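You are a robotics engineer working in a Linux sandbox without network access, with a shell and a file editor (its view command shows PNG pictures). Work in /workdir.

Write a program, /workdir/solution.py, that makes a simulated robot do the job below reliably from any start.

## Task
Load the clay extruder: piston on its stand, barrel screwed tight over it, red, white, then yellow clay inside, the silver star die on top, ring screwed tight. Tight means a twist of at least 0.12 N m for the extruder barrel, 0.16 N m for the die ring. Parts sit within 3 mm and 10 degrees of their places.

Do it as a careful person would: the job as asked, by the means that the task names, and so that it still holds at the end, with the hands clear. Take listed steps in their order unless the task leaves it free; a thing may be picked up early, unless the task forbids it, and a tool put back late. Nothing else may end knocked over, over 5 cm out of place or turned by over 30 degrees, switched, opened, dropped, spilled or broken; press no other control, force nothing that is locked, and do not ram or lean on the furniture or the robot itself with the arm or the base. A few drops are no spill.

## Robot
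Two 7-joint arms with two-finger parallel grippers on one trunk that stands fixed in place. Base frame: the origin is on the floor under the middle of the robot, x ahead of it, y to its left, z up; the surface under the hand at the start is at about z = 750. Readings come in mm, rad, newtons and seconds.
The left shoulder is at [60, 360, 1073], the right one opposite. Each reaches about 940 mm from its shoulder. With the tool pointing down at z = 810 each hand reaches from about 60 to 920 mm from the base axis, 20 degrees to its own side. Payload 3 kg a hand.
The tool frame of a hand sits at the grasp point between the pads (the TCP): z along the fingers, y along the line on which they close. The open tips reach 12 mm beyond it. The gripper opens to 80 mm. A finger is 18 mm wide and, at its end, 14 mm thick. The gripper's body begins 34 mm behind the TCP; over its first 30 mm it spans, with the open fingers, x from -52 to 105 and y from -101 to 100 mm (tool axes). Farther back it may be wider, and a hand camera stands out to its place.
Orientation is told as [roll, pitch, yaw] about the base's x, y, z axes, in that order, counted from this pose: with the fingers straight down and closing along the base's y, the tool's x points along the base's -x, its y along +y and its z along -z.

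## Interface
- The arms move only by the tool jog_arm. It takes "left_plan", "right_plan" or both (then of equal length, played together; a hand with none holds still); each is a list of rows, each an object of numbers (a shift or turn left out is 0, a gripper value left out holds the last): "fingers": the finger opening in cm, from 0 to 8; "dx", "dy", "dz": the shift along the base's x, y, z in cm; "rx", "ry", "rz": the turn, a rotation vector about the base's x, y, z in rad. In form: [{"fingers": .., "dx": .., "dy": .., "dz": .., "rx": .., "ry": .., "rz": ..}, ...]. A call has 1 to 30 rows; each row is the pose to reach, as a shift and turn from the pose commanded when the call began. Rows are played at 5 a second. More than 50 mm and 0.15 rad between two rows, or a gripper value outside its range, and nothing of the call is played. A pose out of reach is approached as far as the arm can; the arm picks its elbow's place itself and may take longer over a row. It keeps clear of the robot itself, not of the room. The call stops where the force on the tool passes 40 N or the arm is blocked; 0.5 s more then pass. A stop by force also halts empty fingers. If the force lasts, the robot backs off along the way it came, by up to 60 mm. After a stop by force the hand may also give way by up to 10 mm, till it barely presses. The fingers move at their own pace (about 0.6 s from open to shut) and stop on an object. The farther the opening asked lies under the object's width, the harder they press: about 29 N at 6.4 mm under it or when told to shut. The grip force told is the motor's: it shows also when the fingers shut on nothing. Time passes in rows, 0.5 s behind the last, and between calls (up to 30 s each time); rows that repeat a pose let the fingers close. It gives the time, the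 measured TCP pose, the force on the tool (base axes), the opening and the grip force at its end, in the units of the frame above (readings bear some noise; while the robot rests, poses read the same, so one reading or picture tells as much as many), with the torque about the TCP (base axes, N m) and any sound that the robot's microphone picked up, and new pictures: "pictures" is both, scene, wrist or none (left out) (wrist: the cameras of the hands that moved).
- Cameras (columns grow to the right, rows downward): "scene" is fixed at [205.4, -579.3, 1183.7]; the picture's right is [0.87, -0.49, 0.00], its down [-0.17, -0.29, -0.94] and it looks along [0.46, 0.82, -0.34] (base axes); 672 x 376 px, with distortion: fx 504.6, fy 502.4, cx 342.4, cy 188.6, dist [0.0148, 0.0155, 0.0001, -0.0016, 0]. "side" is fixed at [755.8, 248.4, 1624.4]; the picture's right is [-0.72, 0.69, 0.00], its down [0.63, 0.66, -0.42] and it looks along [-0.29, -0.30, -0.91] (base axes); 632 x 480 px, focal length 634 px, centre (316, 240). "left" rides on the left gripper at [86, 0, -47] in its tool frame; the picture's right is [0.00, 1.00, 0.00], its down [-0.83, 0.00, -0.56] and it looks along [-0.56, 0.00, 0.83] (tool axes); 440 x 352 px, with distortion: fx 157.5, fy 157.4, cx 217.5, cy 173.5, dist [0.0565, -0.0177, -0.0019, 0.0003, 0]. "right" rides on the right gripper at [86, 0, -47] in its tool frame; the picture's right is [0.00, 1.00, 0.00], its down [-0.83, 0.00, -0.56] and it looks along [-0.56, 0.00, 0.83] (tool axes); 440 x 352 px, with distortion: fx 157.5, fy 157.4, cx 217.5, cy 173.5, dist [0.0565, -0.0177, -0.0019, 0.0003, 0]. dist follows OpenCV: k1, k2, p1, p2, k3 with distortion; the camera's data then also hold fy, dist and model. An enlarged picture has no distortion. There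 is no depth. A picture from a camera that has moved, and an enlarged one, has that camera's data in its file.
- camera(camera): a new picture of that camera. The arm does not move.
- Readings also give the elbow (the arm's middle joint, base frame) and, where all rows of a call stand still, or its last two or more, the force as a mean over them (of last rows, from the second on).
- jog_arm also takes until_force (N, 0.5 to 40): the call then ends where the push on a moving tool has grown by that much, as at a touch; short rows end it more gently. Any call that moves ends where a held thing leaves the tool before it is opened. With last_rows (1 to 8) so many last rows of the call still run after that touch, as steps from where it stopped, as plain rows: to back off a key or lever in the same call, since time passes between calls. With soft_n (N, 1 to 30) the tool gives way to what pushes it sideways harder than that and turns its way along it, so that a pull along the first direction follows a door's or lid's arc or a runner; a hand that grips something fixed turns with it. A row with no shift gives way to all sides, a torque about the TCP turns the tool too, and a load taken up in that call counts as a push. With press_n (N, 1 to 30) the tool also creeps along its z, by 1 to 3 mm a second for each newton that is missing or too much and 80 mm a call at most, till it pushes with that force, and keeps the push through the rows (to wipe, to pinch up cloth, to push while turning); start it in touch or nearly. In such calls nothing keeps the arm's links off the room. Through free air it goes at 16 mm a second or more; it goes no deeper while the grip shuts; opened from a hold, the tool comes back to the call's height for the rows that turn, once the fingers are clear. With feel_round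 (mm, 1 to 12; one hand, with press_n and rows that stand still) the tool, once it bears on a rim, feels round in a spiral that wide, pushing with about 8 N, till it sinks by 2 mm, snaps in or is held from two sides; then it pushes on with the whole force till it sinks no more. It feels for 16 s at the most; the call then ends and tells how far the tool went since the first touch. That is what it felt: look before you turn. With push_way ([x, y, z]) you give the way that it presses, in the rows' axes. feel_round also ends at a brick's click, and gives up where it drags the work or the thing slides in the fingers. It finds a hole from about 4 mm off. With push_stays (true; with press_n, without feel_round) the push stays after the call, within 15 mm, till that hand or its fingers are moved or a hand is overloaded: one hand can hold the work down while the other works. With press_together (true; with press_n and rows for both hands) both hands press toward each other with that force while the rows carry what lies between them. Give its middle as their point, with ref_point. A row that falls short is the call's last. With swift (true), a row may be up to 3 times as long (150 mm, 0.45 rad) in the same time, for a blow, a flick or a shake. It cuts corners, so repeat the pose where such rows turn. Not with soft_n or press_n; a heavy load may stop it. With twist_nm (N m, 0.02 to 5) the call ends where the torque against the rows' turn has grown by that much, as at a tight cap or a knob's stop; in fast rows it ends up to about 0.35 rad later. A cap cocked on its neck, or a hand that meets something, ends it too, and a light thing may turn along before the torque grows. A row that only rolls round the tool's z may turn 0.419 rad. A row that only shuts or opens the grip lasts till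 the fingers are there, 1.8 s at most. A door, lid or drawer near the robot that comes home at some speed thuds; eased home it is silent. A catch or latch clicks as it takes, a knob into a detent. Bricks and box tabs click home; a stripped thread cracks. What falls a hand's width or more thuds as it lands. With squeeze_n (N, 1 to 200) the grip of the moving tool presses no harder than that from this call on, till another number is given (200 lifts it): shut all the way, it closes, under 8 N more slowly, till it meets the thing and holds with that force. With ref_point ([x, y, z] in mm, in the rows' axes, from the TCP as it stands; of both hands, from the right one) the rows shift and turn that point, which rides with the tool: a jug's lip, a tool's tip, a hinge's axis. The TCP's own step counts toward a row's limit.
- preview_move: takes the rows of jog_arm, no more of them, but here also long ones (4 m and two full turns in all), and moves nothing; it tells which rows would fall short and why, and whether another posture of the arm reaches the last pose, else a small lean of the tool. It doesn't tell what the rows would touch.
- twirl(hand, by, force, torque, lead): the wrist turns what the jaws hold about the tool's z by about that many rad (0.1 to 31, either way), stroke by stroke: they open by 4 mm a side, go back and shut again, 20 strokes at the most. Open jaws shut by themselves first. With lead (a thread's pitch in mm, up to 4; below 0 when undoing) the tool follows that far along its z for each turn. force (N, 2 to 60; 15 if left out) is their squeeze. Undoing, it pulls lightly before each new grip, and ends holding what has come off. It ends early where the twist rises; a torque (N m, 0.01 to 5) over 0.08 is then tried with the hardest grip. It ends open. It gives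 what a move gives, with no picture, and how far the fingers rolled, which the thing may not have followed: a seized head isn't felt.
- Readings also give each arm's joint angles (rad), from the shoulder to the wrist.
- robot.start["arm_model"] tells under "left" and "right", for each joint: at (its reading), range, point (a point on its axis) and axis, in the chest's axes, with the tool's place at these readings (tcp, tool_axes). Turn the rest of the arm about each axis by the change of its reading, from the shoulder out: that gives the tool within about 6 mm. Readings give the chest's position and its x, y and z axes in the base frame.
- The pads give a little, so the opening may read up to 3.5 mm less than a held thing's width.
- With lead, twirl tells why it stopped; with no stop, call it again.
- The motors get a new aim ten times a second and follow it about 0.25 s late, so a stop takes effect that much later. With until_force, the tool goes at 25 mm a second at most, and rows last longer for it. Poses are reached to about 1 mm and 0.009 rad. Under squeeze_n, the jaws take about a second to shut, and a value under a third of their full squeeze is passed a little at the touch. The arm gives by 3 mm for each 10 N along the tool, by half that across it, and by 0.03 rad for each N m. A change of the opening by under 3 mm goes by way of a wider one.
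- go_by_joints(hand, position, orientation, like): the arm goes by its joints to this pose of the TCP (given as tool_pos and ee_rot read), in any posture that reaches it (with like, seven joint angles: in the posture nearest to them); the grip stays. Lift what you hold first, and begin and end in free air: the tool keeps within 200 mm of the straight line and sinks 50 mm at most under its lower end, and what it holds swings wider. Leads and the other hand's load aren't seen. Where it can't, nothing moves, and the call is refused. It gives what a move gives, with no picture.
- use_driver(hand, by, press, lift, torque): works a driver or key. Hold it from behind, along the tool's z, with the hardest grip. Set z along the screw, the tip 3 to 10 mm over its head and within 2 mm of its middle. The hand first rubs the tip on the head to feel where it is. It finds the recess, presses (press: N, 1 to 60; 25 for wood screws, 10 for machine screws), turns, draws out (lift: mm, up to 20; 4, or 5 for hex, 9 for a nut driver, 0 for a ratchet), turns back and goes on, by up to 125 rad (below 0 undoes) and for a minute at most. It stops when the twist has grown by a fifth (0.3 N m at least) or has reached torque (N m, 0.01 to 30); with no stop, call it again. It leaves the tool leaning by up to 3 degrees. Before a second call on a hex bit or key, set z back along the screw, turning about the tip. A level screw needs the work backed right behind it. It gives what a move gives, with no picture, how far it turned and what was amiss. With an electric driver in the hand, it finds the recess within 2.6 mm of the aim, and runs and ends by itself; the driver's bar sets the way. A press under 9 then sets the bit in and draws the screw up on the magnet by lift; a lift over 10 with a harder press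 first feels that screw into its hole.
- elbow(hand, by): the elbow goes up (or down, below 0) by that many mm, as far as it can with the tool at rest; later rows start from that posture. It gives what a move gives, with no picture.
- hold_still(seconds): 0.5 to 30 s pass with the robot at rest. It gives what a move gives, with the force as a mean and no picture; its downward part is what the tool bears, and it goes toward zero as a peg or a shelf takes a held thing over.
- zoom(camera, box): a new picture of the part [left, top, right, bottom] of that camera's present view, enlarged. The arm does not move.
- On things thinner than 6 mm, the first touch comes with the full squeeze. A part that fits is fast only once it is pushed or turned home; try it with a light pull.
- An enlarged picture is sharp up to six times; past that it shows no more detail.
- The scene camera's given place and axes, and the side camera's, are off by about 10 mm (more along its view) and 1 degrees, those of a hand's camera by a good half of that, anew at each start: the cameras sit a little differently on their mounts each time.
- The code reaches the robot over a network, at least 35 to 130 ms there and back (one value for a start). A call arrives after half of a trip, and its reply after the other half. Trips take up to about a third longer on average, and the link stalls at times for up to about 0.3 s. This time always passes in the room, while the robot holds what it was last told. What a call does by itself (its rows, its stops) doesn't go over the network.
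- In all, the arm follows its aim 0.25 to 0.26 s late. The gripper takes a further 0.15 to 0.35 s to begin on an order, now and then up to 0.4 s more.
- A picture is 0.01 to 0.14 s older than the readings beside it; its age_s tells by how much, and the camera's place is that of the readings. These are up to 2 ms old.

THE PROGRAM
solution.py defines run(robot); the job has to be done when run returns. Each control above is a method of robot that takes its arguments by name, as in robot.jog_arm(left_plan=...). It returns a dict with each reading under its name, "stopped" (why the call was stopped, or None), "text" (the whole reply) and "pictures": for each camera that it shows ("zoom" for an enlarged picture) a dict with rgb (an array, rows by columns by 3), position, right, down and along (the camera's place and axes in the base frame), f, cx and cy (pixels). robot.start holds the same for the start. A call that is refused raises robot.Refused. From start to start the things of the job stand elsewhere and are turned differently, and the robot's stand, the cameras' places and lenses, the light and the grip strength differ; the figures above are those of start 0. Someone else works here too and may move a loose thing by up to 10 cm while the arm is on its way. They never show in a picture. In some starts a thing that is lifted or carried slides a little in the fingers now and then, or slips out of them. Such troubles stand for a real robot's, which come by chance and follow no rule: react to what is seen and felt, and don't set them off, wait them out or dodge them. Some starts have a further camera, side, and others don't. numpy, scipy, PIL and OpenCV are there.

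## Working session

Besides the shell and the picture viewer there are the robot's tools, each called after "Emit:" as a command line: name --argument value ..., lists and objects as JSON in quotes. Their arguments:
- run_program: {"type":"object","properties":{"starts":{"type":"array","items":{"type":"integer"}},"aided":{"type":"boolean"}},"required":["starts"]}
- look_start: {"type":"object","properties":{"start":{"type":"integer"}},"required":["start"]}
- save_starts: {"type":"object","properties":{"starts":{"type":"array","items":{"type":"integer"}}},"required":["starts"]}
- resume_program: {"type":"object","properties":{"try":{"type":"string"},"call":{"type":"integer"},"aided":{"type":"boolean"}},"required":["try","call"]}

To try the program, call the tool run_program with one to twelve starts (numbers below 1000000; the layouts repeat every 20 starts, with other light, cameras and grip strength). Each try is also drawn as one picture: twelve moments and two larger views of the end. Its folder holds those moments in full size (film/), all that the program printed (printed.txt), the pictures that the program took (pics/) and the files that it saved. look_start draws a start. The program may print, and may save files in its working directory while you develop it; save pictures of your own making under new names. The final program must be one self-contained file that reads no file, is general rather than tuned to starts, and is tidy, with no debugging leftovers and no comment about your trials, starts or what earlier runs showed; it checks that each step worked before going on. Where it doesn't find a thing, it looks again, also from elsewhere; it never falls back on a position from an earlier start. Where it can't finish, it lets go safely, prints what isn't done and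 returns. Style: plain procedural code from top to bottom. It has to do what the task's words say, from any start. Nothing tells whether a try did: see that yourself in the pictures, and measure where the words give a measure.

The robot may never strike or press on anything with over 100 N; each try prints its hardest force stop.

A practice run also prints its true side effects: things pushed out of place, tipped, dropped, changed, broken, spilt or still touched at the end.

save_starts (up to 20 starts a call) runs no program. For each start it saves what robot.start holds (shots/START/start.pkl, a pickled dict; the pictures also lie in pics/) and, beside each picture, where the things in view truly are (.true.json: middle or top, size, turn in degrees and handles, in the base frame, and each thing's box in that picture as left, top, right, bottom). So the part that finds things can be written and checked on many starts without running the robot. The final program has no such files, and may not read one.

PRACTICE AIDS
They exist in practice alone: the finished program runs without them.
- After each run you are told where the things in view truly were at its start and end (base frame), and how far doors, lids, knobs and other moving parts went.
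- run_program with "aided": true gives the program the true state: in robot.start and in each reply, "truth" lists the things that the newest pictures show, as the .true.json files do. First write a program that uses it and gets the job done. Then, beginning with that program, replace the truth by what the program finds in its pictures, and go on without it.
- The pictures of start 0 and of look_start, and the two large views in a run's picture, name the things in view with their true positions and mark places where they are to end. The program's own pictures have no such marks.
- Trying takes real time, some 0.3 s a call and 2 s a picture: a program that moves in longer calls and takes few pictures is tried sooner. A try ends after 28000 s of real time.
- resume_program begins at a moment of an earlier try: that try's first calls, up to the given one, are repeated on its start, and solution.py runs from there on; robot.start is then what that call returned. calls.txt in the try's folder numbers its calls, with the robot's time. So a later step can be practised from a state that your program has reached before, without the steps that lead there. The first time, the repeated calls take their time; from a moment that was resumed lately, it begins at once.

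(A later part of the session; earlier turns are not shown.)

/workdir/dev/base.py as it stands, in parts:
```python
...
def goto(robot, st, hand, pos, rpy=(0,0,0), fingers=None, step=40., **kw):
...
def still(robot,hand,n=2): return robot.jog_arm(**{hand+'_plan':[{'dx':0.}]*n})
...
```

View /workdir/view/a.png

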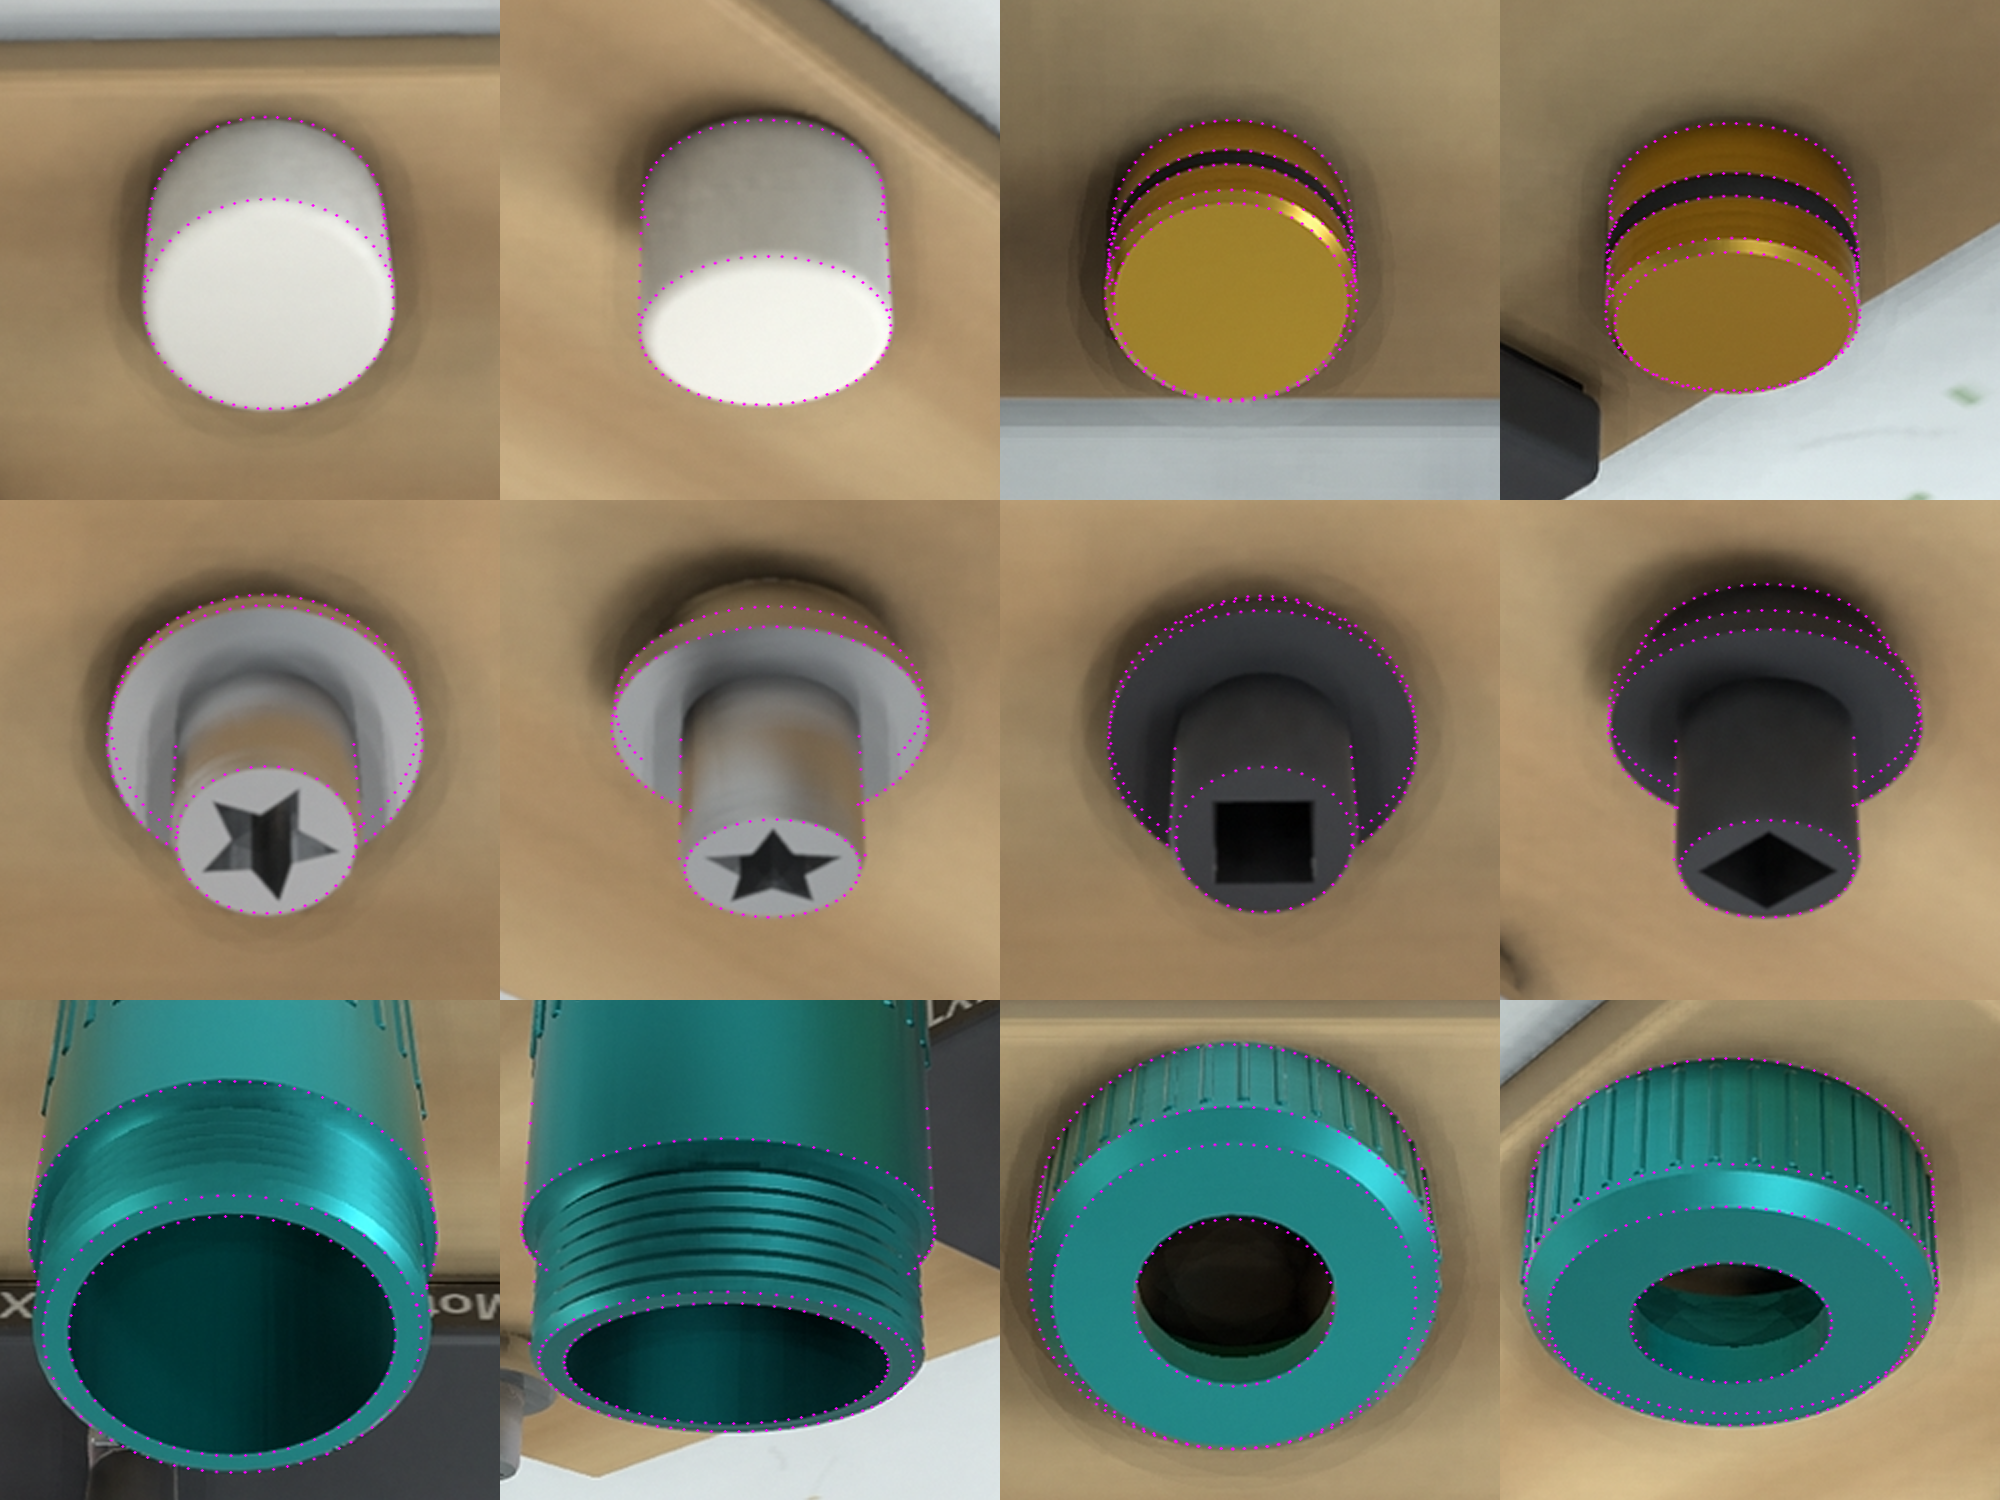

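```bash
cd /workdir; cat dev/base.py > solution.py; cat >> solution.py <<'EOF'

def run(robot):
    st=robot.start
    h='right'
    st=goto(robot,st,h,[700,20,920]); st=still(robot,h,3)
    cmd=np.array(st[h+'_tool_pos'])
    def seq(tag,moves,rows=1,rep=0,**kw):
        nonlocal cmd
        print(tag); out=[]
        for d in moves:
            d=np.array(d,float)
            plan=[dict(dx=d[0]/10*a,dy=d[1]/10*a,dz=d[2]/10*a) for a in list(np.arange(1,rows+1)/rows)+[1.]*rep]
            st=robot.jog_arm(right_plan=plan,**kw); cmd=cmd+d
            e=np.array(st[h+'_tool_pos'])-cmd; out.append(e)
            print('  ',d,e.round(1),st[h+'_ee_rot'],st[h+'_joint angles'],st['time_s'])
        print('  mean',np.mean(out,0).round(2),'std',np.std(out,0).round(2))
    seq('back and forth',[(2,0,0),(-2,0,0)]*8)
    seq('tiny',[(0.1,0,0)]*16)
    seq('tiny back',[(-0.1,0,0)]*16)
    seq('down up',[(0,0,-3)]*5+[(0,0,3)]*5,rep=3)
    seq('down up many rows',[(0,0,-10),(0,0,10)]*5,rows=10)
    seq('until force',[(0,0,-10),(0,0,10)]*5,rows=5,until_force=5)
    seq('tiny z',[(0,0,-.25)]*16)
EOF
```

```text
(no output)
```

Emit:
run_program --starts '[0]'

```text
start 0: the program ran to its end; ended at 115 s after 96 calls; force stops 0; side effects: none; picture: runs/005_start0/film.png
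truly, at the start (base frame, mm): piston middle [739.0, 104.0, 766.0], turned 81.0 degrees; clay slug middle [601.0, 109.0, 767.0], turned -100.0 degrees; clay slug middle [594.0, -111.0, 767.0], turned -56.0 degrees; clay slug middle [664.0, 182.0, 767.0], turned -147.0 degrees; star die middle [698.0, -138.0, 770.0], turned -134.0 degrees; extruder barrel middle [597.0, 32.0, 798.0], turned -24.0 degrees; die ring middle [599.0, 188.0, 766.0], turned -43.0 degrees; square die middle [635.0, -148.0, 770.0], turned -90.0 degrees; notebook middle [615.0, 385.0, 756.0], turned 7.0 degrees; scale power key middle [781.0, -324.0, 772.0], slid to -0.0 (shut 0.0, open 2.0); extruder stand middle [705.0, 20.0, 809.0], turned -90.0 degrees; clay work board middle [670.0, 20.0, 754.0], turned -90.0 degrees; scale tare key middle [778.0, -418.0, 772.0], slid to -0.0 (shut 0.0, open 2.0)
truly, at the end (base frame, mm): piston middle [739.0, 104.0, 766.0], turned 81.0 degrees; clay slug middle [601.0, 109.0, 767.0], turned -100.0 degrees; clay slug middle [594.0, -111.0, 767.0], turned -56.0 degrees; clay slug middle [664.0, 182.0, 767.0], turned -147.0 degrees; star die middle [698.0, -138.0, 770.0], turned -134.0 degrees; extruder barrel middle [597.0, 32.0, 798.0], turned -24.0 degrees; die ring middle [599.0, 188.0, 766.0], turned -43.0 degrees; extruder stand middle [705.0, 20.0, 809.0], turned -90.0 degrees; clay work board middle [670.0, 20.0, 754.0], turned -90.0 degrees; square die middle [635.0, -148.0, 770.0], turned -90.0 degrees; microfibre cloth middle [865.0, 218.0, 761.0], its own corners [[789.0, 301.0, 753.0], [785.0, 291.0, 759.0], [773.0, 286.0, 762.0], [795.0, 302.0, 770.0]], 27% lying open; scale power key middle [781.0, -324.0, 772.0], slid to -0.0 (shut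 0.0, open 2.0); notebook middle [615.0, 385.0, 756.0], turned 7.0 degrees; unbaked clay toadstool middle [850.0, 400.0, 782.0], turned -70.0 degrees; baking tile middle [850.0, 400.0, 753.0], turned -87.0 degrees; digital scale middle [848.0, -373.0, 762.0], turned -92.0 degrees
truly, parts that move: scale power key slides from 0 (shut) to 2 (open) mm: -0 at the start, -0 to -0 on the way, -0 at the end; scale tare key slides from 0 (shut) to 2 (open) mm: -0 at the start, -0 to -0 on the way, -0 at the end
.302, -0.119, 1.052, 0.593] 93.2
   [ 0.  0. 10.] [ 0.1  2.5 -0.4] [0.0, 0.001, 0.0] [0.435, 0.785, 0.147, 1.292, -0.117, 1.072, 0.595] 94.8
   [  0.   0. -10.] [-0.5  1.7 -1.2] [0.0, 0.001, 0.0] [0.435, 0.796, 0.145, 1.304, -0.119, 1.051, 0.595] 96.5
   [ 0.  0. 10.] [0.2 1.7 0.1] [0.0, 0.001, 0.0] [0.433, 0.782, 0.145, 1.295, -0.117, 1.072, 0.593] 98.1
   [  0.   0. -10.] [ 0.4  1.5 -1.3] [0.0, 0.001, 0.0] [0.435, 0.798, 0.143, 1.3, -0.119, 1.052, 0.593] 99.7
   [ 0.  0. 10.] [-0.7  2.1 -0.8] [0.0, 0.001, 0.0] [0.435, 0.782, 0.145, 1.299, -0.117, 1.07, 0.593] 101.4
  mean [-0.3   1.64 -0.65] std [0.47 0.54 0.39]
tiny z
   [ 0.    0.   -0.25] [-0.6  2.1 -0.4] [0.0, 0.001, 0.0] [0.435, 0.782, 0.145, 1.299, -0.117, 1.07, 0.593] 102.2
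   [ 0.    0.   -0.25] [-0.6  2.1 -0.2] [0.0, 0.001, 0.0] [0.435, 0.782, 0.145, 1.299, -0.117, 1.07, 0.593] 103.0
   [ 0.    0.   -0.25] [-0.6  1.9 -1.1] [0.0, 0.001, 0.0] [0.435, 0.784, 0.145, 1.299, -0.117, 1.068, 0.593] 103.8
   [ 0.    0.   -0.25] [-0.6  1.9 -0.7] [0.0, 0.001, 0.0] [0.435, 0.784, 0.145, 1.299, -0.117, 1.068, 0.593] 104.7
   [ 0.    0.   -0.25] [-0.6  1.9 -0.5] [0.0, 0.001, 0.0] [0.435, 0.784, 0.145, 1.299, -0.117, 1.068, 0.593] 105.6
   [ 0.    0.   -0.25] [ 0.3  1.5 -1.3] [0.0, 0.001, 0.0] [0.435, 0.787, 0.145, 1.295, -0.117, 1.068, 0.593] 106.4
   [ 0.    0.   -0.25] [ 0.3  1.6 -1. ] [0.0, 0.001, 0.0] [0.435, 0.787, 0.145, 1.295, -0.117, 1.066, 0.593] 107.3
   [ 0.    0.   -0.25] [ 0.3  1.6 -0.8] [0.0, 0.001, 0.0] [0.435, 0.787, 0.145, 1.295, -0.117, 1.066, 0.593] 108.2
   [ 0.    0.   -0.25] [ 0.3  1.6 -0.6] [0.0, 0.001, 0.0] [0.435, 0.787, 0.145, 1.295, -0.117, 1.066, 0.593] 109.0
   [ 0.    0.   -0.25] [ 0.3  1.6 -0.3] [0.0, 0.001, 0.0] [0.435, 0.787, 0.145, 1.295, -0.117, 1.066, 0.593] 109.8
   [ 0.    0.   -0.25] [ 0.3  1.6 -0.1] [0.0, 0.001, 0.0] [0.435, 0.787, 0.145, 1.295, -0.117, 1.066, 0.593] 110.7
   [ 0.    0.   -0.25] [0.3 1.6 0.2] [0.0, 0.001, 0.0] [0.435, 0.787, 0.145, 1.295, -0.117, 1.066, 0.593] 111.5
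   [ 0.    0.   -0.25] [0.3 1.6 0.4] [0.0, 0.001, 0.0] [0.435, 0.787, 0.145, 1.295, -0.117, 1.066, 0.593] 112.3
   [ 0.    0.   -0.25] [0.1 1.1 0.2] [0.0, 0.001, 0.0] [0.433, 0.785, 0.145, 1.3, -0.117, 1.063, 0.593] 113.2
   [ 0.    0.   -0.25] [-0.3  1.3  0.2] [0.0, 0.001, 0.0] [0.435, 0.785, 0.145, 1.3, -0.117, 1.065, 0.593] 114.0
   [ 0.    0.   -0.25] [-0.3  1.2  0.6] [0.0, 0.001, 0.0] [0.435, 0.785, 0.145, 1.3, -0.117, 1.065, 0.593] 114.8
  mean [-0.07  1.64 -0.31] std [0.41 0.28 0.54]
```

```bash
cd /workdir; cat runs/005_start0/printed.txt
```

```text
back and forth
   [2. 0. 0.] [ 0.2  0.7 -0.7] [0.0, 0.001, 0.0] [0.428, 0.789, 0.152, 1.286, -0.122, 1.075, 0.593] 4.5
   [-2.  0.  0.] [ 0.1  0.9 -0.5] [0.0, 0.001, 0.0] [0.428, 0.782, 0.152, 1.3, -0.122, 1.068, 0.595] 5.3
   [2. 0. 0.] [-0.8  1.1 -0.7] [0.0, 0.001, 0.0] [0.428, 0.787, 0.152, 1.29, -0.122, 1.073, 0.593] 6.2
   [-2.  0.  0.] [ 0.7  1.6 -1.5] [0.0, 0.001, 0.0] [0.429, 0.787, 0.152, 1.293, -0.122, 1.07, 0.597] 7.0
   [2. 0. 0.] [-0.2  1.1 -1.2] [0.0, 0.001, 0.0] [0.428, 0.789, 0.152, 1.288, -0.122, 1.073, 0.593] 7.9
   [-2.  0.  0.] [ 0.6  1.6 -0.4] [0.0, 0.001, 0.0] [0.429, 0.785, 0.152, 1.293, -0.122, 1.072, 0.595] 8.7
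   [2. 0. 0.] [-0.4  0.9 -1.4] [0.0, 0.001, 0.0] [0.428, 0.789, 0.152, 1.288, -0.122, 1.073, 0.593] 9.6
   [-2.  0.  0.] [ 0.8  1.4 -1.4] [0.0, 0.001, 0.0] [0.429, 0.787, 0.152, 1.292, -0.122, 1.072, 0.595] 10.4
   [2. 0. 0.] [ 0.2  0.9 -1.4] [0.0, 0.001, 0.0] [0.428, 0.791, 0.152, 1.286, -0.122, 1.075, 0.593] 11.2
   [-2.  0.  0.] [ 0.4  2.  -1.1] [0.0, 0.001, 0.0] [0.429, 0.787, 0.152, 1.293, -0.122, 1.07, 0.597] 12.1
   [2. 0. 0.] [-0.7  1.2 -1.1] [0.0, 0.001, 0.0] [0.428, 0.789, 0.152, 1.29, -0.122, 1.073, 0.595] 12.9
   [-2.  0.  0.] [ 0.3  2.  -0.1] [0.0, 0.001, 0.0] [0.429, 0.785, 0.152, 1.293, -0.122, 1.072, 0.597] 13.8
   [2. 0. 0.] [-0.5  1.4 -0.1] [0.0, 0.001, 0.0] [0.428, 0.787, 0.152, 1.288, -0.122, 1.075, 0.595] 14.6
   [-2.  0.  0.] [ 0.5  2.  -0.2] [0.0, 0.001, 0.0] [0.429, 0.785, 0.152, 1.293, -0.122, 1.072, 0.597] 15.4
   [2. 0. 0.] [-0.4  1.1 -0.2] [0.0, 0.001, 0.0] [0.428, 0.789, 0.152, 1.286, -0.122, 1.075, 0.593] 16.3
   [-2.  0.  0.] [-0.5  1.4  0. ] [0.0, 0.001, 0.0] [0.429, 0.78, 0.152, 1.3, -0.122, 1.07, 0.597] 17.1
  mean [ 0.02  1.33 -0.75] std [0.5  0.41 0.53]
tiny
   [0.1 0.  0. ] [-0.6  1.4 -0.1] [0.0, 0.001, 0.0] [0.429, 0.782, 0.152, 1.299, -0.122, 1.07, 0.597] 17.9
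   [0.1 0.  0. ] [-0.7  1.4 -0.1] [0.0, 0.001, 0.0] [0.429, 0.782, 0.152, 1.3, -0.122, 1.07, 0.597] 18.8
   [0.1 0.  0. ] [-0.8  1.4  0. ] [0.0, 0.001, 0.0] [0.429, 0.782, 0.152, 1.3, -0.122, 1.07, 0.597] 19.6
   [0.1 0.  0. ] [-0.9  1.4  0. ] [0.0, 0.001, 0.0] [0.429, 0.782, 0.152, 1.3, -0.122, 1.07, 0.597] 20.4
   [0.1 0.  0. ] [-1.1  1.6 -1.5] [0.0, 0.001, 0.0] [0.429, 0.782, 0.152, 1.3, -0.122, 1.068, 0.597] 21.3
   [0.1 0.  0. ] [-1.1  1.6 -1.3] [0.0, 0.001, 0.0] [0.429, 0.782, 0.152, 1.3, -0.122, 1.068, 0.597] 22.3
   [0.1 0.  0. ] [-0.8  1.7 -0.5] [0.0, 0.001, 0.0] [0.429, 0.784, 0.152, 1.295, -0.122, 1.072, 0.597] 23.1
   [0.1 0.  0. ] [-0.9  1.6 -0.4] [0.0, 0.001, 0.0] [0.429, 0.784, 0.152, 1.295, -0.122, 1.072, 0.597] 23.9
   [0.1 0.  0. ] [-0.1  1.2 -0.3] [0.0, 0.001, 0.0] [0.428, 0.785, 0.152, 1.292, -0.122, 1.073, 0.595] 24.8
   [0.1 0.  0. ] [ 0.1  2.  -0.4] [0.0, 0.001, 0.0] [0.429, 0.789, 0.152, 1.286, -0.122, 1.075, 0.595] 25.6
   [0.1 0.  0. ] [ 0.1  2.  -0.4] [0.0, 0.001, 0.0] [0.429, 0.789, 0.152, 1.286, -0.122, 1.075, 0.595] 26.5
   [0.1 0.  0. ] [-0.   2.  -0.4] [0.0, 0.001, 0.0] [0.429, 0.789, 0.152, 1.286, -0.122, 1.075, 0.595] 27.3
   [0.1 0.  0. ] [-0.1  2.  -0.4] [0.0, 0.001, 0.0] [0.429, 0.789, 0.152, 1.286, -0.122, 1.075, 0.595] 28.2
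   [0.1 0.  0. ] [-0.2  2.  -0.4] [0.0, 0.001, 0.0] [0.429, 0.789, 0.152, 1.286, -0.122, 1.075, 0.595] 29.0
   [0.1 0.  0. ] [-0.3  2.  -0.4] [0.0, 0.001, 0.0] [0.429, 0.789, 0.152, 1.286, -0.122, 1.075, 0.595] 29.9
   [0.1 0.  0. ] [-0.4  2.  -0.4] [0.0, 0.001, 0.0] [0.429, 0.789, 0.152, 1.286, -0.122, 1.075, 0.595] 30.7
  mean [-0.49  1.71 -0.44] std [0.41 0.28 0.4 ]
tiny back
   [-0.1  0.   0. ] [-0.3  2.  -0.4] [0.0, 0.001, 0.0] [0.429, 0.789, 0.152, 1.286, -0.122, 1.075, 0.595] 31.6
   [-0.1  0.   0. ] [-0.7  1.1 -0.4] [0.0, 0.001, 0.0] [0.428, 0.785, 0.152, 1.292, -0.122, 1.072, 0.595] 32.4
   [-0.1  0.   0. ] [-0.6  1.1 -0.5] [0.0, 0.001, 0.0] [0.429, 0.785, 0.152, 1.292, -0.122, 1.072, 0.595] 33.3
   [-0.1  0.   0. ] [-0.5  1.1 -0.5] [0.0, 0.001, 0.0] [0.428, 0.785, 0.152, 1.292, -0.122, 1.072, 0.595] 34.1
   [-0.1  0.   0. ] [-0.4  1.1 -0.5] [0.0, 0.001, 0.0] [0.428, 0.785, 0.152, 1.292, -0.122, 1.072, 0.595] 34.9
   [-0.1  0.   0. ] [-0.3  1.1 -0.5] [0.0, 0.001, 0.0] [0.428, 0.785, 0.152, 1.292, -0.122, 1.072, 0.595] 35.8
   [-0.1  0.   0. ] [-0.2  1.1 -0.5] [0.0, 0.001, 0.0] [0.428, 0.785, 0.152, 1.292, -0.122, 1.072, 0.595] 36.6
   [-0.1  0.   0. ] [ 0.4  2.  -0.5] [0.0, 0.001, 0.0] [0.429, 0.789, 0.152, 1.286, -0.122, 1.075, 0.595] 37.4
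   [-0.1  0.   0. ] [ 0.1  1.5 -0.7] [0.0, 0.001, 0.0] [0.429, 0.787, 0.152, 1.292, -0.122, 1.073, 0.595] 38.3
   [-0.1  0.   0. ] [ 0.2  1.1 -0.6] [0.0, 0.001, 0.0] [0.428, 0.785, 0.152, 1.292, -0.122, 1.072, 0.595] 39.1
   [-0.1  0.   0. ] [ 0.3  1.1 -0.7] [0.0, 0.001, 0.0] [0.429, 0.785, 0.152, 1.292, -0.122, 1.072, 0.595] 40.0
   [-0.1  0.   0. ] [-0.2  1.3 -0.7] [0.0, 0.001, 0.0] [0.429, 0.784, 0.152, 1.295, -0.122, 1.072, 0.595] 40.8
   [-0.1  0.   0. ] [-0.3  1.7 -0.5] [0.0, 0.001, 0.0] [0.429, 0.784, 0.152, 1.295, -0.122, 1.072, 0.595] 41.6
   [-0.1  0.   0. ] [-0.2  1.7 -0.6] [0.0, 0.001, 0.0] [0.429, 0.784, 0.152, 1.295, -0.122, 1.072, 0.595] 42.5
   [-0.1  0.   0. ] [-0.2  1.7 -0.5] [0.0, 0.001, 0.0] [0.429, 0.784, 0.152, 1.295, -0.122, 1.07, 0.595] 43.3
   [-0.1  0.   0. ] [ 0.   1.7 -0.5] [0.0, 0.001, 0.0] [0.429, 0.784, 0.152, 1.295, -0.122, 1.072, 0.595] 44.2
  mean [-0.18  1.4  -0.54] std [0.3  0.34 0.09]
down up
   [ 0.  0. -3.] [ 0.   1.6 -0.9] [0.0, 0.001, 0.0] [0.429, 0.789, 0.152, 1.297, -0.122, 1.065, 0.597] 45.6
   [ 0.  0. -3.] [ 0.1  1.6 -0.4] [0.0, 0.001, 0.0] [0.429, 0.792, 0.15, 1.297, -0.122, 1.061, 0.597] 47.0
   [ 0.  0. -3.] [ 0.2  1.8 -0.3] [0.0, 0.001, 0.0] [0.429, 0.796, 0.15, 1.299, -0.124, 1.056, 0.597] 48.5
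   [ 0.  0. -3.] [ 0.1  1.9 -0.7] [0.0, 0.001, 0.0] [0.431, 0.799, 0.15, 1.3, -0.124, 1.051, 0.597] 49.9
   [ 0.  0. -3.] [ 0.1  1.9 -0.6] [0.0, 0.001, 0.0] [0.431, 0.803, 0.148, 1.302, -0.124, 1.045, 0.597] 51.4
   [0. 0. 3.] [ 0.   1.6 -1.2] [0.0, 0.001, 0.0] [0.431, 0.799, 0.15, 1.3, -0.124, 1.049, 0.597] 52.8
   [0. 0. 3.] [ 0.   1.7 -1. ] [0.0, 0.001, 0.0] [0.429, 0.796, 0.15, 1.3, -0.122, 1.054, 0.597] 54.2
   [0. 0. 3.] [ 0.   1.6 -1.1] [0.0, 0.001, 0.0] [0.429, 0.792, 0.15, 1.299, -0.122, 1.059, 0.597] 55.6
   [0. 0. 3.] [ 0.2  1.6 -0.9] [0.0, 0.001, 0.0] [0.429, 0.787, 0.15, 1.297, -0.122, 1.065, 0.595] 57.1
   [0. 0. 3.] [-0.3  1.7 -1.1] [0.0, 0.001, 0.0] [0.429, 0.784, 0.15, 1.297, -0.12, 1.07, 0.595] 58.6
  mean [ 0.04  1.7  -0.82] std [0.14 0.12 0.29]
down up many rows
   [  0.   0. -10.] [ 0.3  1.7 -1.1] [0.0, 0.001, 0.0] [0.431, 0.798, 0.148, 1.3, -0.122, 1.052, 0.597] 61.2
   [ 0.  0. 10.] [0.2 1.6 0. ] [0.0, 0.001, 0.0] [0.431, 0.784, 0.15, 1.295, -0.12, 1.072, 0.595] 63.9
   [  0.   0. -10.] [ 0.   2.4 -0.3] [0.0, 0.001, 0.0] [0.431, 0.798, 0.148, 1.299, -0.122, 1.054, 0.597] 66.5
   [ 0.  0. 10.] [-0.1  1.2 -1. ] [0.0, 0.001, 0.0] [0.429, 0.784, 0.15, 1.297, -0.12, 1.07, 0.595] 69.2
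   [  0.   0. -10.] [-0.5  1.1 -0.5] [0.0, 0.001, 0.0] [0.431, 0.794, 0.148, 1.306, -0.122, 1.052, 0.595] 71.8
   [ 0.  0. 10.] [ 0.9  1.3 -0.5] [0.0, 0.001, 0.0] [0.431, 0.785, 0.148, 1.292, -0.119, 1.073, 0.593] 74.4
   [  0.   0. -10.] [ 0.   2.1 -0.2] [0.0, 0.001, 0.0] [0.433, 0.798, 0.147, 1.299, -0.12, 1.054, 0.595] 77.1
   [ 0.  0. 10.] [-0.5  1.3 -0.6] [0.0, 0.001, 0.0] [0.431, 0.782, 0.148, 1.299, -0.119, 1.07, 0.595] 79.7
   [  0.   0. -10.] [-0.7  1.8 -0.9] [0.0, 0.001, 0.0] [0.433, 0.794, 0.147, 1.306, -0.12, 1.051, 0.595] 82.4
   [ 0.  0. 10.] [-0.2  1.4 -0.4] [0.0, 0.001, 0.0] [0.431, 0.782, 0.148, 1.297, -0.119, 1.07, 0.593] 85.0
  mean [-0.06  1.59 -0.55] std [0.44 0.4  0.34]
until force
   [  0.   0. -10.] [-0.4  0.4 -0.6] [0.0, 0.001, 0.0] [0.431, 0.792, 0.147, 1.306, -0.12, 1.051, 0.595] 86.6
   [ 0.  0. 10.] [-0.5  2.1 -0.3] [0.0, 0.001, 0.0] [0.433, 0.782, 0.147, 1.297, -0.119, 1.07, 0.595] 88.3
   [  0.   0. -10.] [-1.3  1.5 -0.7] [0.0, 0.001, 0.0] [0.433, 0.791, 0.145, 1.309, -0.119, 1.051, 0.595] 89.9
   [ 0.  0. 10.] [-0.1  1.7 -0.8] [0.0, 0.001, 0.0] [0.433, 0.784, 0.147, 1.297, -0.117, 1.07, 0.593] 91.5
   [  0.   0. -10.] [-0.2  1.2 -0.5] [0.0, 0.001, 0.0] [0.433, 0.796, 0.145, 1.302, -0.119, 1.052, 0.593] 93.2
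   [ 0.  0. 10.] [ 0.1  2.5 -0.4] [0.0, 0.001, 0.0] [0.435, 0.785, 0.147, 1.292, -0.117, 1.072, 0.595] 94.8
   [  0.   0. -10.] [-0.5  1.7 -1.2] [0.0, 0.001, 0.0] [0.435, 0.796, 0.145, 1.304, -0.119, 1.051, 0.595] 96.5
   [ 0.  0. 10.] [0.2 1.7 0.1] [0.0, 0.001, 0.0] [0.433, 0.782, 0.145, 1.295, -0.117, 1.072, 0.593] 98.1
   [  0.   0. -10.] [ 0.4  1.5 -1.3] [0.0, 0.001, 0.0] [0.435, 0.798, 0.143, 1.3, -0.119, 1.052, 0.593] 99.7
   [ 0.  0. 10.] [-0.7  2.1 -0.8] [0.0, 0.001, 0.0] [0.435, 0.782, 0.145, 1.299, -0.117, 1.07, 0.593] 101.4
  mean [-0.3   1.64 -0.65] std [0.47 0.54 0.39]
tiny z
   [ 0.    0.   -0.25] [-0.6  2.1 -0.4] [0.0, 0.001, 0.0] [0.435, 0.782, 0.145, 1.299, -0.117, 1.07, 0.593] 102.2
   [ 0.    0.   -0.25] [-0.6  2.1 -0.2] [0.0, 0.001, 0.0] [0.435, 0.782, 0.145, 1.299, -0.117, 1.07, 0.593] 103.0
   [ 0.    0.   -0.25] [-0.6  1.9 -1.1] [0.0, 0.001, 0.0] [0.435, 0.784, 0.145, 1.299, -0.117, 1.068, 0.593] 103.8
   [ 0.    0.   -0.25] [-0.6  1.9 -0.7] [0.0, 0.001, 0.0] [0.435, 0.784, 0.145, 1.299, -0.117, 1.068, 0.593] 104.7
   [ 0.    0.   -0.25] [-0.6  1.9 -0.5] [0.0, 0.001, 0.0] [0.435, 0.784, 0.145, 1.299, -0.117, 1.068, 0.593] 105.6
   [ 0.    0.   -0.25] [ 0.3  1.5 -1.3] [0.0, 0.001, 0.0] [0.435, 0.787, 0.145, 1.295, -0.117, 1.068, 0.593] 106.4
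   [ 0.    0.   -0.25] [ 0.3  1.6 -1. ] [0.0, 0.001, 0.0] [0.435, 0.787, 0.145, 1.295, -0.117, 1.066, 0.593] 107.3
   [ 0.    0.   -0.25] [ 0.3  1.6 -0.8] [0.0, 0.001, 0.0] [0.435, 0.787, 0.145, 1.295, -0.117, 1.066, 0.593] 108.2
   [ 0.    0.   -0.25] [ 0.3  1.6 -0.6] [0.0, 0.001, 0.0] [0.435, 0.787, 0.145, 1.295, -0.117, 1.066, 0.593] 109.0
   [ 0.    0.   -0.25] [ 0.3  1.6 -0.3] [0.0, 0.001, 0.0] [0.435, 0.787, 0.145, 1.295, -0.117, 1.066, 0.593] 109.8
   [ 0.    0.   -0.25] [ 0.3  1.6 -0.1] [0.0, 0.001, 0.0] [0.435, 0.787, 0.145, 1.295, -0.117, 1.066, 0.593] 110.7
   [ 0.    0.   -0.25] [0.3 1.6 0.2] [0.0, 0.001, 0.0] [0.435, 0.787, 0.145, 1.295, -0.117, 1.066, 0.593] 111.5
   [ 0.    0.   -0.25] [0.3 1.6 0.4] [0.0, 0.001, 0.0] [0.435, 0.787, 0.145, 1.295, -0.117, 1.066, 0.593] 112.3
   [ 0.    0.   -0.25] [0.1 1.1 0.2] [0.0, 0.001, 0.0] [0.433, 0.785, 0.145, 1.3, -0.117, 1.063, 0.593] 113.2
   [ 0.    0.   -0.25] [-0.3  1.3  0.2] [0.0, 0.001, 0.0] [0.435, 0.785, 0.145, 1.3, -0.117, 1.065, 0.593] 114.0
   [ 0.    0.   -0.25] [-0.3  1.2  0.6] [0.0, 0.001, 0.0] [0.435, 0.785, 0.145, 1.3, -0.117, 1.065, 0.593] 114.8
  mean [-0.07  1.64 -0.31] std [0.41 0.28 0.54]
```

```bash
cd /workdir; cat > dev/base.py <<'EOF'
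import numpy as np, cv2, pickle
from scipy.spatial.transform import Rotation as Rot
np.set_printoptions(precision=2,suppress=True,linewidth=170)
S={}
R0=np.diag([-1.,1,-1])
AL=np.array([-0.5616,0,0.8274]); MOUNT=np.stack([[0,1,0],np.cross(AL,[0,1,0]),AL],1)
def init(robot): S.update(robot=robot,st=dict(robot.start),data=[])
def call(name,**kw):
    r=getattr(S['robot'],name)(**kw); S['st'].update({k:v for k,v in r.items() if k!='pictures'}); return r
def pos(h): return np.array(S['st'][h+'_tool_pos'])
def rot(h): return Rot.from_euler('xyz',S['st'][h+'_ee_rot'])
def ori(yaw,pitch=0): return Rot.from_euler('z',yaw)*Rot.from_euler('y',pitch)
def shift(h,d,rv=(0,0,0),fingers=None,step=40.,rep=0,**kw):
    d=np.array(d,float); rv=np.array(rv,float)
    n=int(max(1,np.ceil(np.linalg.norm(d)/step),np.ceil(np.linalg.norm(rv)/0.14)))
    rows=[]
    for a in list(np.arange(1,n+1)/n)+[1.]*rep:
        r=dict(dx=d[0]*a/10,dy=d[1]*a/10,dz=d[2]*a/10,rx=rv[0]*a,ry=rv[1]*a,rz=rv[2]*a)
        if fingers is not None: r['fingers']=fingers/10
        rows.append({k:float(v) for k,v in r.items()})
    return call('jog_arm',**{h+'_plan':rows},**kw)
def goto(h,p,R=None,**kw):
    return shift(h,np.array(p)-pos(h),(0,0,0) if R is None else (R*rot(h).inv()).as_rotvec(),**kw)
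def exact(h,p,R,tol=0.25,**kw):
    for i in range(4):
        goto(h,p,R,rep=3,**kw)
        e=pos(h)-p; print('    exact',e,(R*rot(h).inv()).as_rotvec()*1000)
        if np.hypot(*e[:2])<tol and abs(e[2])<0.7: break
def grip(h,w,**kw): return shift(h,(0,0,0),fingers=w,rep=1,**kw)
def show(h,tag='',r=None):
    st=S['st']
    print(tag,'t',st.get('time_s'),'pos',st[h+'_tool_pos'],'rot',st[h+'_ee_rot'],'F',st[h+'_force'],'M',st[h+'_moment'],'w',st[h+'_width'],st[h+'_finger_force'],'stopped',st['stopped'])
    if r is not None:
        print('     |',' | '.join(l for l in r['text'].split('\n') if not l.startswith(('left_','right_','chest','time_s','left joints','right joints')) or l.startswith(h+'_mean')))
        print('     keys',[k for k in r if not k.startswith(('left','right','chest')) and k not in('text','truth','pictures','time_s','stopped')])
def truth(*names):
    for t in S['st'].get('truth',[]):
        if 'size' in t and any(n in t['name'] for n in names): print('   T',t['name'],t['centre'],t['yaw'],t['tilt'],t['foot_top_z'],{k:v for k,v in t.items() if k not in ('name','centre','yaw','tilt','foot_top_z','size','box')})
def look(h,P,size,name=''):
    R=rot(h).as_matrix()@R0; c=pos(h)+R@[85.7,0,-47.8]; q=(np.array(P)-c)@(R@MOUNT)
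    x,y=q[:2]/q[2]; r2=x*x+y*y; g=1+0.0565*r2-0.0177*r2*r2
    u,v=217.5+157.5*x*g,173.5+157.5*y*g
    half=min(170,max(29,size/2*157.5*np.linalg.norm(q)/q[2]**2)); a=half*1.25
    u=np.clip(u,a,440-a); v=np.clip(v,half,352-half)
    z=call('zoom',camera=h,box=[int(u-a),int(v-half),int(u+a),int(v+half)])['pictures']['zoom']
    S['data'].append(dict(hand=h,name=name,pic=z,pos=pos(h),rot=S['st'][h+'_ee_rot'],P=P,width=S['st'][h+'_width']))
    return z
def watch(P,size,cam='scene'):
    p=S['cams'][cam] if 'cams' in S else S['robot'].start['pictures'][cam]
    d=np.array(P)-p['position']; z=d@p['along']; H,W=p['rgb'].shape[:2]
    u=p['cx']+p['f']*(d@p['right'])/z; v=p['cy']+p['f']*(d@p['down'])/z; half=size/2*p['f']/z; a=half*W/H
    u=np.clip(u,a,W-a); v=np.clip(v,half,H-half)
    call('zoom',camera=cam,box=[int(u-a),int(v-half),int(u+a),int(v+half)])
def save(n): pickle.dump(S['data'],open(n,'wb'))
EOF
cat dev/base.py > solution.py; cat >> solution.py <<'EOF'

A=np.array([700,20,843.7]); Z=758.6
def run(robot):
    init(robot)
    h='left'; R=ori(-np.pi/2)
    P=np.array([739,104,Z+13.5])
    goto(h,[739,104,900],R,fingers=45)
    exact(h,P+[0,0,30],R); goto(h,P,R,rep=2); show(h,'down')
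    r=grip(h,0,squeeze_n=20); show(h,'grip',r)
    shift(h,[0,0,20],rep=2); look(h,pos(h)-[0,0,7],50,'piston')
    shift(h,[0,0,90]); exact(h,A+[0,0,16+13.5+4],R)
    look(h,pos(h)-[0,0,15],70,'piston'); watch(A+[0,0,20],100); truth('piston')
    r=shift(h,[0,0,-16],step=1.0,until_force=5); show(h,'insert',r)
    watch(A+[0,0,20],100); truth('piston')
    r=shift(h,[0,0,0],rep=6,press_n=10); show(h,'press',r)
    watch(A+[0,0,20],100); truth('piston')
    r=grip(h,45); show(h,'open',r)
    shift(h,[0,0,40],rep=2); look(h,A+[0,0,10],60,'piston on'); truth('piston','stand')
    # barrel
    R=ori(0); P=np.array([597,32,Z+79-22])
    goto(h,[597,32,920],R,fingers=55)
    exact(h,P+[0,0,45],R); goto(h,P,R,rep=2); show(h,'down')
    r=grip(h,0,squeeze_n=25); show(h,'grip',r)
    shift(h,[0,0,20],rep=2); look(h,pos(h)-[0,0,20],110,'barrel')
    shift(h,[0,0,110]); exact(h,A+[0,0,22+57+5],R)
    look(h,A+[0,0,25],70,'barrel'); watch(A+[0,0,40],140); truth('barrel')
    r=shift(h,[0,0,-29],step=1.0,until_force=5); show(h,'insert',r)
    watch(A+[0,0,40],140); truth('barrel')
    r=shift(h,[0,0,0],rep=6,press_n=6); show(h,'press',r)
    watch(A+[0,0,40],140); truth('barrel')
    for i in range(3):
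        r=call('twirl',hand=h,by=8,force=15,torque=0.07,lead=1.5); show(h,'twirl',r)
        watch(A+[0,0,40],140); truth('barrel','stand')
    save('e1.pkl')
EOF
```

```text
(no output)
```

Emit:
run_program --starts '[0]' --aided true

```text
start 0: the program ran to its end; ended at 241 s after 49 calls; force stops 0; side effects: none; picture: runs/006_start0/film.png
truly, at the start (base frame, mm): piston middle [739.0, 104.0, 766.0], turned 81.0 degrees; clay slug middle [601.0, 109.0, 767.0], turned -100.0 degrees; clay slug middle [594.0, -111.0, 767.0], turned -56.0 degrees; clay slug middle [664.0, 182.0, 767.0], turned -147.0 degrees; star die middle [698.0, -138.0, 770.0], turned -134.0 degrees; extruder barrel middle [597.0, 32.0, 798.0], turned -24.0 degrees; die ring middle [599.0, 188.0, 766.0], turned -43.0 degrees; square die middle [635.0, -148.0, 770.0], turned -90.0 degrees; notebook middle [615.0, 385.0, 756.0], turned 7.0 degrees; scale power key middle [781.0, -324.0, 772.0], slid to -0.0 (shut 0.0, open 2.0); extruder stand middle [705.0, 20.0, 809.0], turned -90.0 degrees; clay work board middle [670.0, 20.0, 754.0], turned -90.0 degrees; scale tare key middle [778.0, -418.0, 772.0], slid to -0.0 (shut 0.0, open 2.0)
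truly, at the end (base frame, mm): piston middle [700.0, 19.0, 859.0], turned 80.0 degrees; clay slug middle [601.0, 109.0, 767.0], turned -100.0 degrees; clay slug middle [594.0, -111.0, 767.0], turned -56.0 degrees; clay slug middle [664.0, 182.0, 767.0], turned -147.0 degrees; star die middle [698.0, -138.0, 770.0], turned -134.0 degrees; extruder barrel middle [700.0, 19.0, 884.0], turned -2.0 degrees; die ring middle [599.0, 188.0, 766.0], turned -43.0 degrees; extruder stand middle [705.0, 19.0, 809.0], turned -90.0 degrees; clay work board middle [670.0, 20.0, 754.0], turned -90.0 degrees; square die middle [635.0, -148.0, 770.0], turned -90.0 degrees; microfibre cloth middle [865.0, 218.0, 761.0], its own corners [[789.0, 301.0, 753.0], [785.0, 291.0, 759.0], [773.0, 286.0, 762.0], [795.0, 302.0, 770.0]], 27% lying open; scale power key middle [781.0, -324.0, 772.0], slid to -0.0 (shut 0.0, open 2.0); notebook middle [615.0, 385.0, 756.0], turned 7.0 degrees; unbaked clay toadstool middle [850.0, 400.0, 782.0], turned -70.0 degrees; baking tile middle [850.0, 400.0, 753.0], turned -87.0 degrees; scale tare key middle [778.0, -418.0, 772.0], slid to -0.0 (shut 0.0, open 2.0)
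truly, parts that move: scale power key slides from 0 (shut) to 2 (open) mm: -0 at the start, -0 to -0 on the way, -0 at the end; scale tare key slides from 0 (shut) to 2 (open) mm: -0 at the start, -0 to -0 on the way, -0 at the end; dial turns from 0 (shut) to 355 (open) degrees: 0 at the start, 0 to 0 on the way, 0 at the end; top pedestal drawer slides from 0 (shut) to 455 (open) mm: 0 at the start, 0 to 0 on the way, 0 at the end
6.5, 33.1, 815.7] rot [-0.003, 0.004, 0.002] F [-0.3, -0.4, 0.5] M [0.01, -0.01, -0.02] w 30.0 22.9 stopped None
     | left_mean force: [-0.01, -0.02, -0.08]
     keys []
    exact [-0.8 -2.5 -0.7] [0. 5. 0.]
    exact [ 0.4 -0.3  0.2] [0. 5. 0.]
    exact [ 1.   0.7 -0.2] [ 4.   -7.   -0.01]
    exact [-0.3  0.1  0.5] [-5. -2.  0.]
   T extruder barrel [700.0, 20.0, 911.0] -24.0 0 [872.0, 951.0] {}
insert t 59.0 pos [699.3, 19.6, 905.1] rot [0.002, 0.002, 0.0] F [1.8, 1.9, 0.6] M [-0.11, 0.02, -0.01] w 30.0 23.4 stopped stopped in row 27 (left hand): the force on the tool changed by as much as was asked; the commanded pose now lies on the row's line, as far along as the tool got
     | stopped in row 27 (left hand): the force on the tool changed by as much as was asked; the commanded pose now lies on the row's line, as far along as the tool got
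     keys ['stopped in row 27 (left hand)']
   T extruder barrel [700.0, 20.0, 888.0] -24.0 0 [849.0, 928.0] {}
press t 61.2 pos [699.3, 19.5, 905.1] rot [0.002, 0.002, 0.0] F [0.4, 4.1, 6.0] M [-0.08, 0.08, 0.01] w 30.0 23.1 stopped None
     | left_mean force: [0.01, 3.28, 4.83]
     keys []
   T extruder barrel [700.0, 20.0, 888.0] -24.0 0 [849.0, 928.0] {}
twirl t 130.2 pos [699.8, 19.3, 904.2] rot [0.002, -0.002, 0.11] F [-0.2, -0.3, 0.4] M [-0.02, -0.01, 0.04] w 46.0 0.1 stopped None
     | left_mean force: [0.13, -0.21, -0.12] | fingers rolled: 6.231 | strokes: 11
     keys ['fingers rolled', 'strokes']
   T extruder barrel [700.0, 19.0, 887.0] -19.0 0 [847.0, 926.0] {}
   T extruder stand [705.0, 19.0, 809.0] -90.0 0 [759.0, 860.0] {}
twirl t 192.3 pos [699.7, 19.0, 902.5] rot [0.007, 0.009, -1.58] F [0.7, 0.7, -0.7] M [-0.03, -0.03, 0.03] w 46.4 0.0 stopped None
     | left_mean force: [-0.03, -0.16, -0.1] | fingers rolled: 7.994 | strokes: 10
     keys ['fingers rolled', 'strokes']
   T extruder barrel [700.0, 19.0, 885.0] -116.0 0 [845.0, 924.0] {}
   T extruder stand [705.0, 19.0, 809.0] -90.0 0 [759.0, 860.0] {}
twirl t 240.7 pos [699.7, 19.0, 902.0] rot [0.006, 0.005, -1.714] F [-1.0, 0.3, -0.2] M [0.01, -0.01, 0.04] w 46.9 0.1 stopped the twist at the wrist rose to the torque asked for
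     | left_mean force: [0.55, -0.02, -0.08] | fingers rolled: 4.241 | strokes: 8 | stopped: the twist at the wrist rose to the torque asked for
     keys ['fingers rolled', 'strokes']
   T extruder barrel [700.0, 19.0, 884.0] -2.0 0 [844.0, 923.0] {}
   T extruder stand [705.0, 19.0, 809.0] -90.0 0 [759.0, 860.0] {}
```

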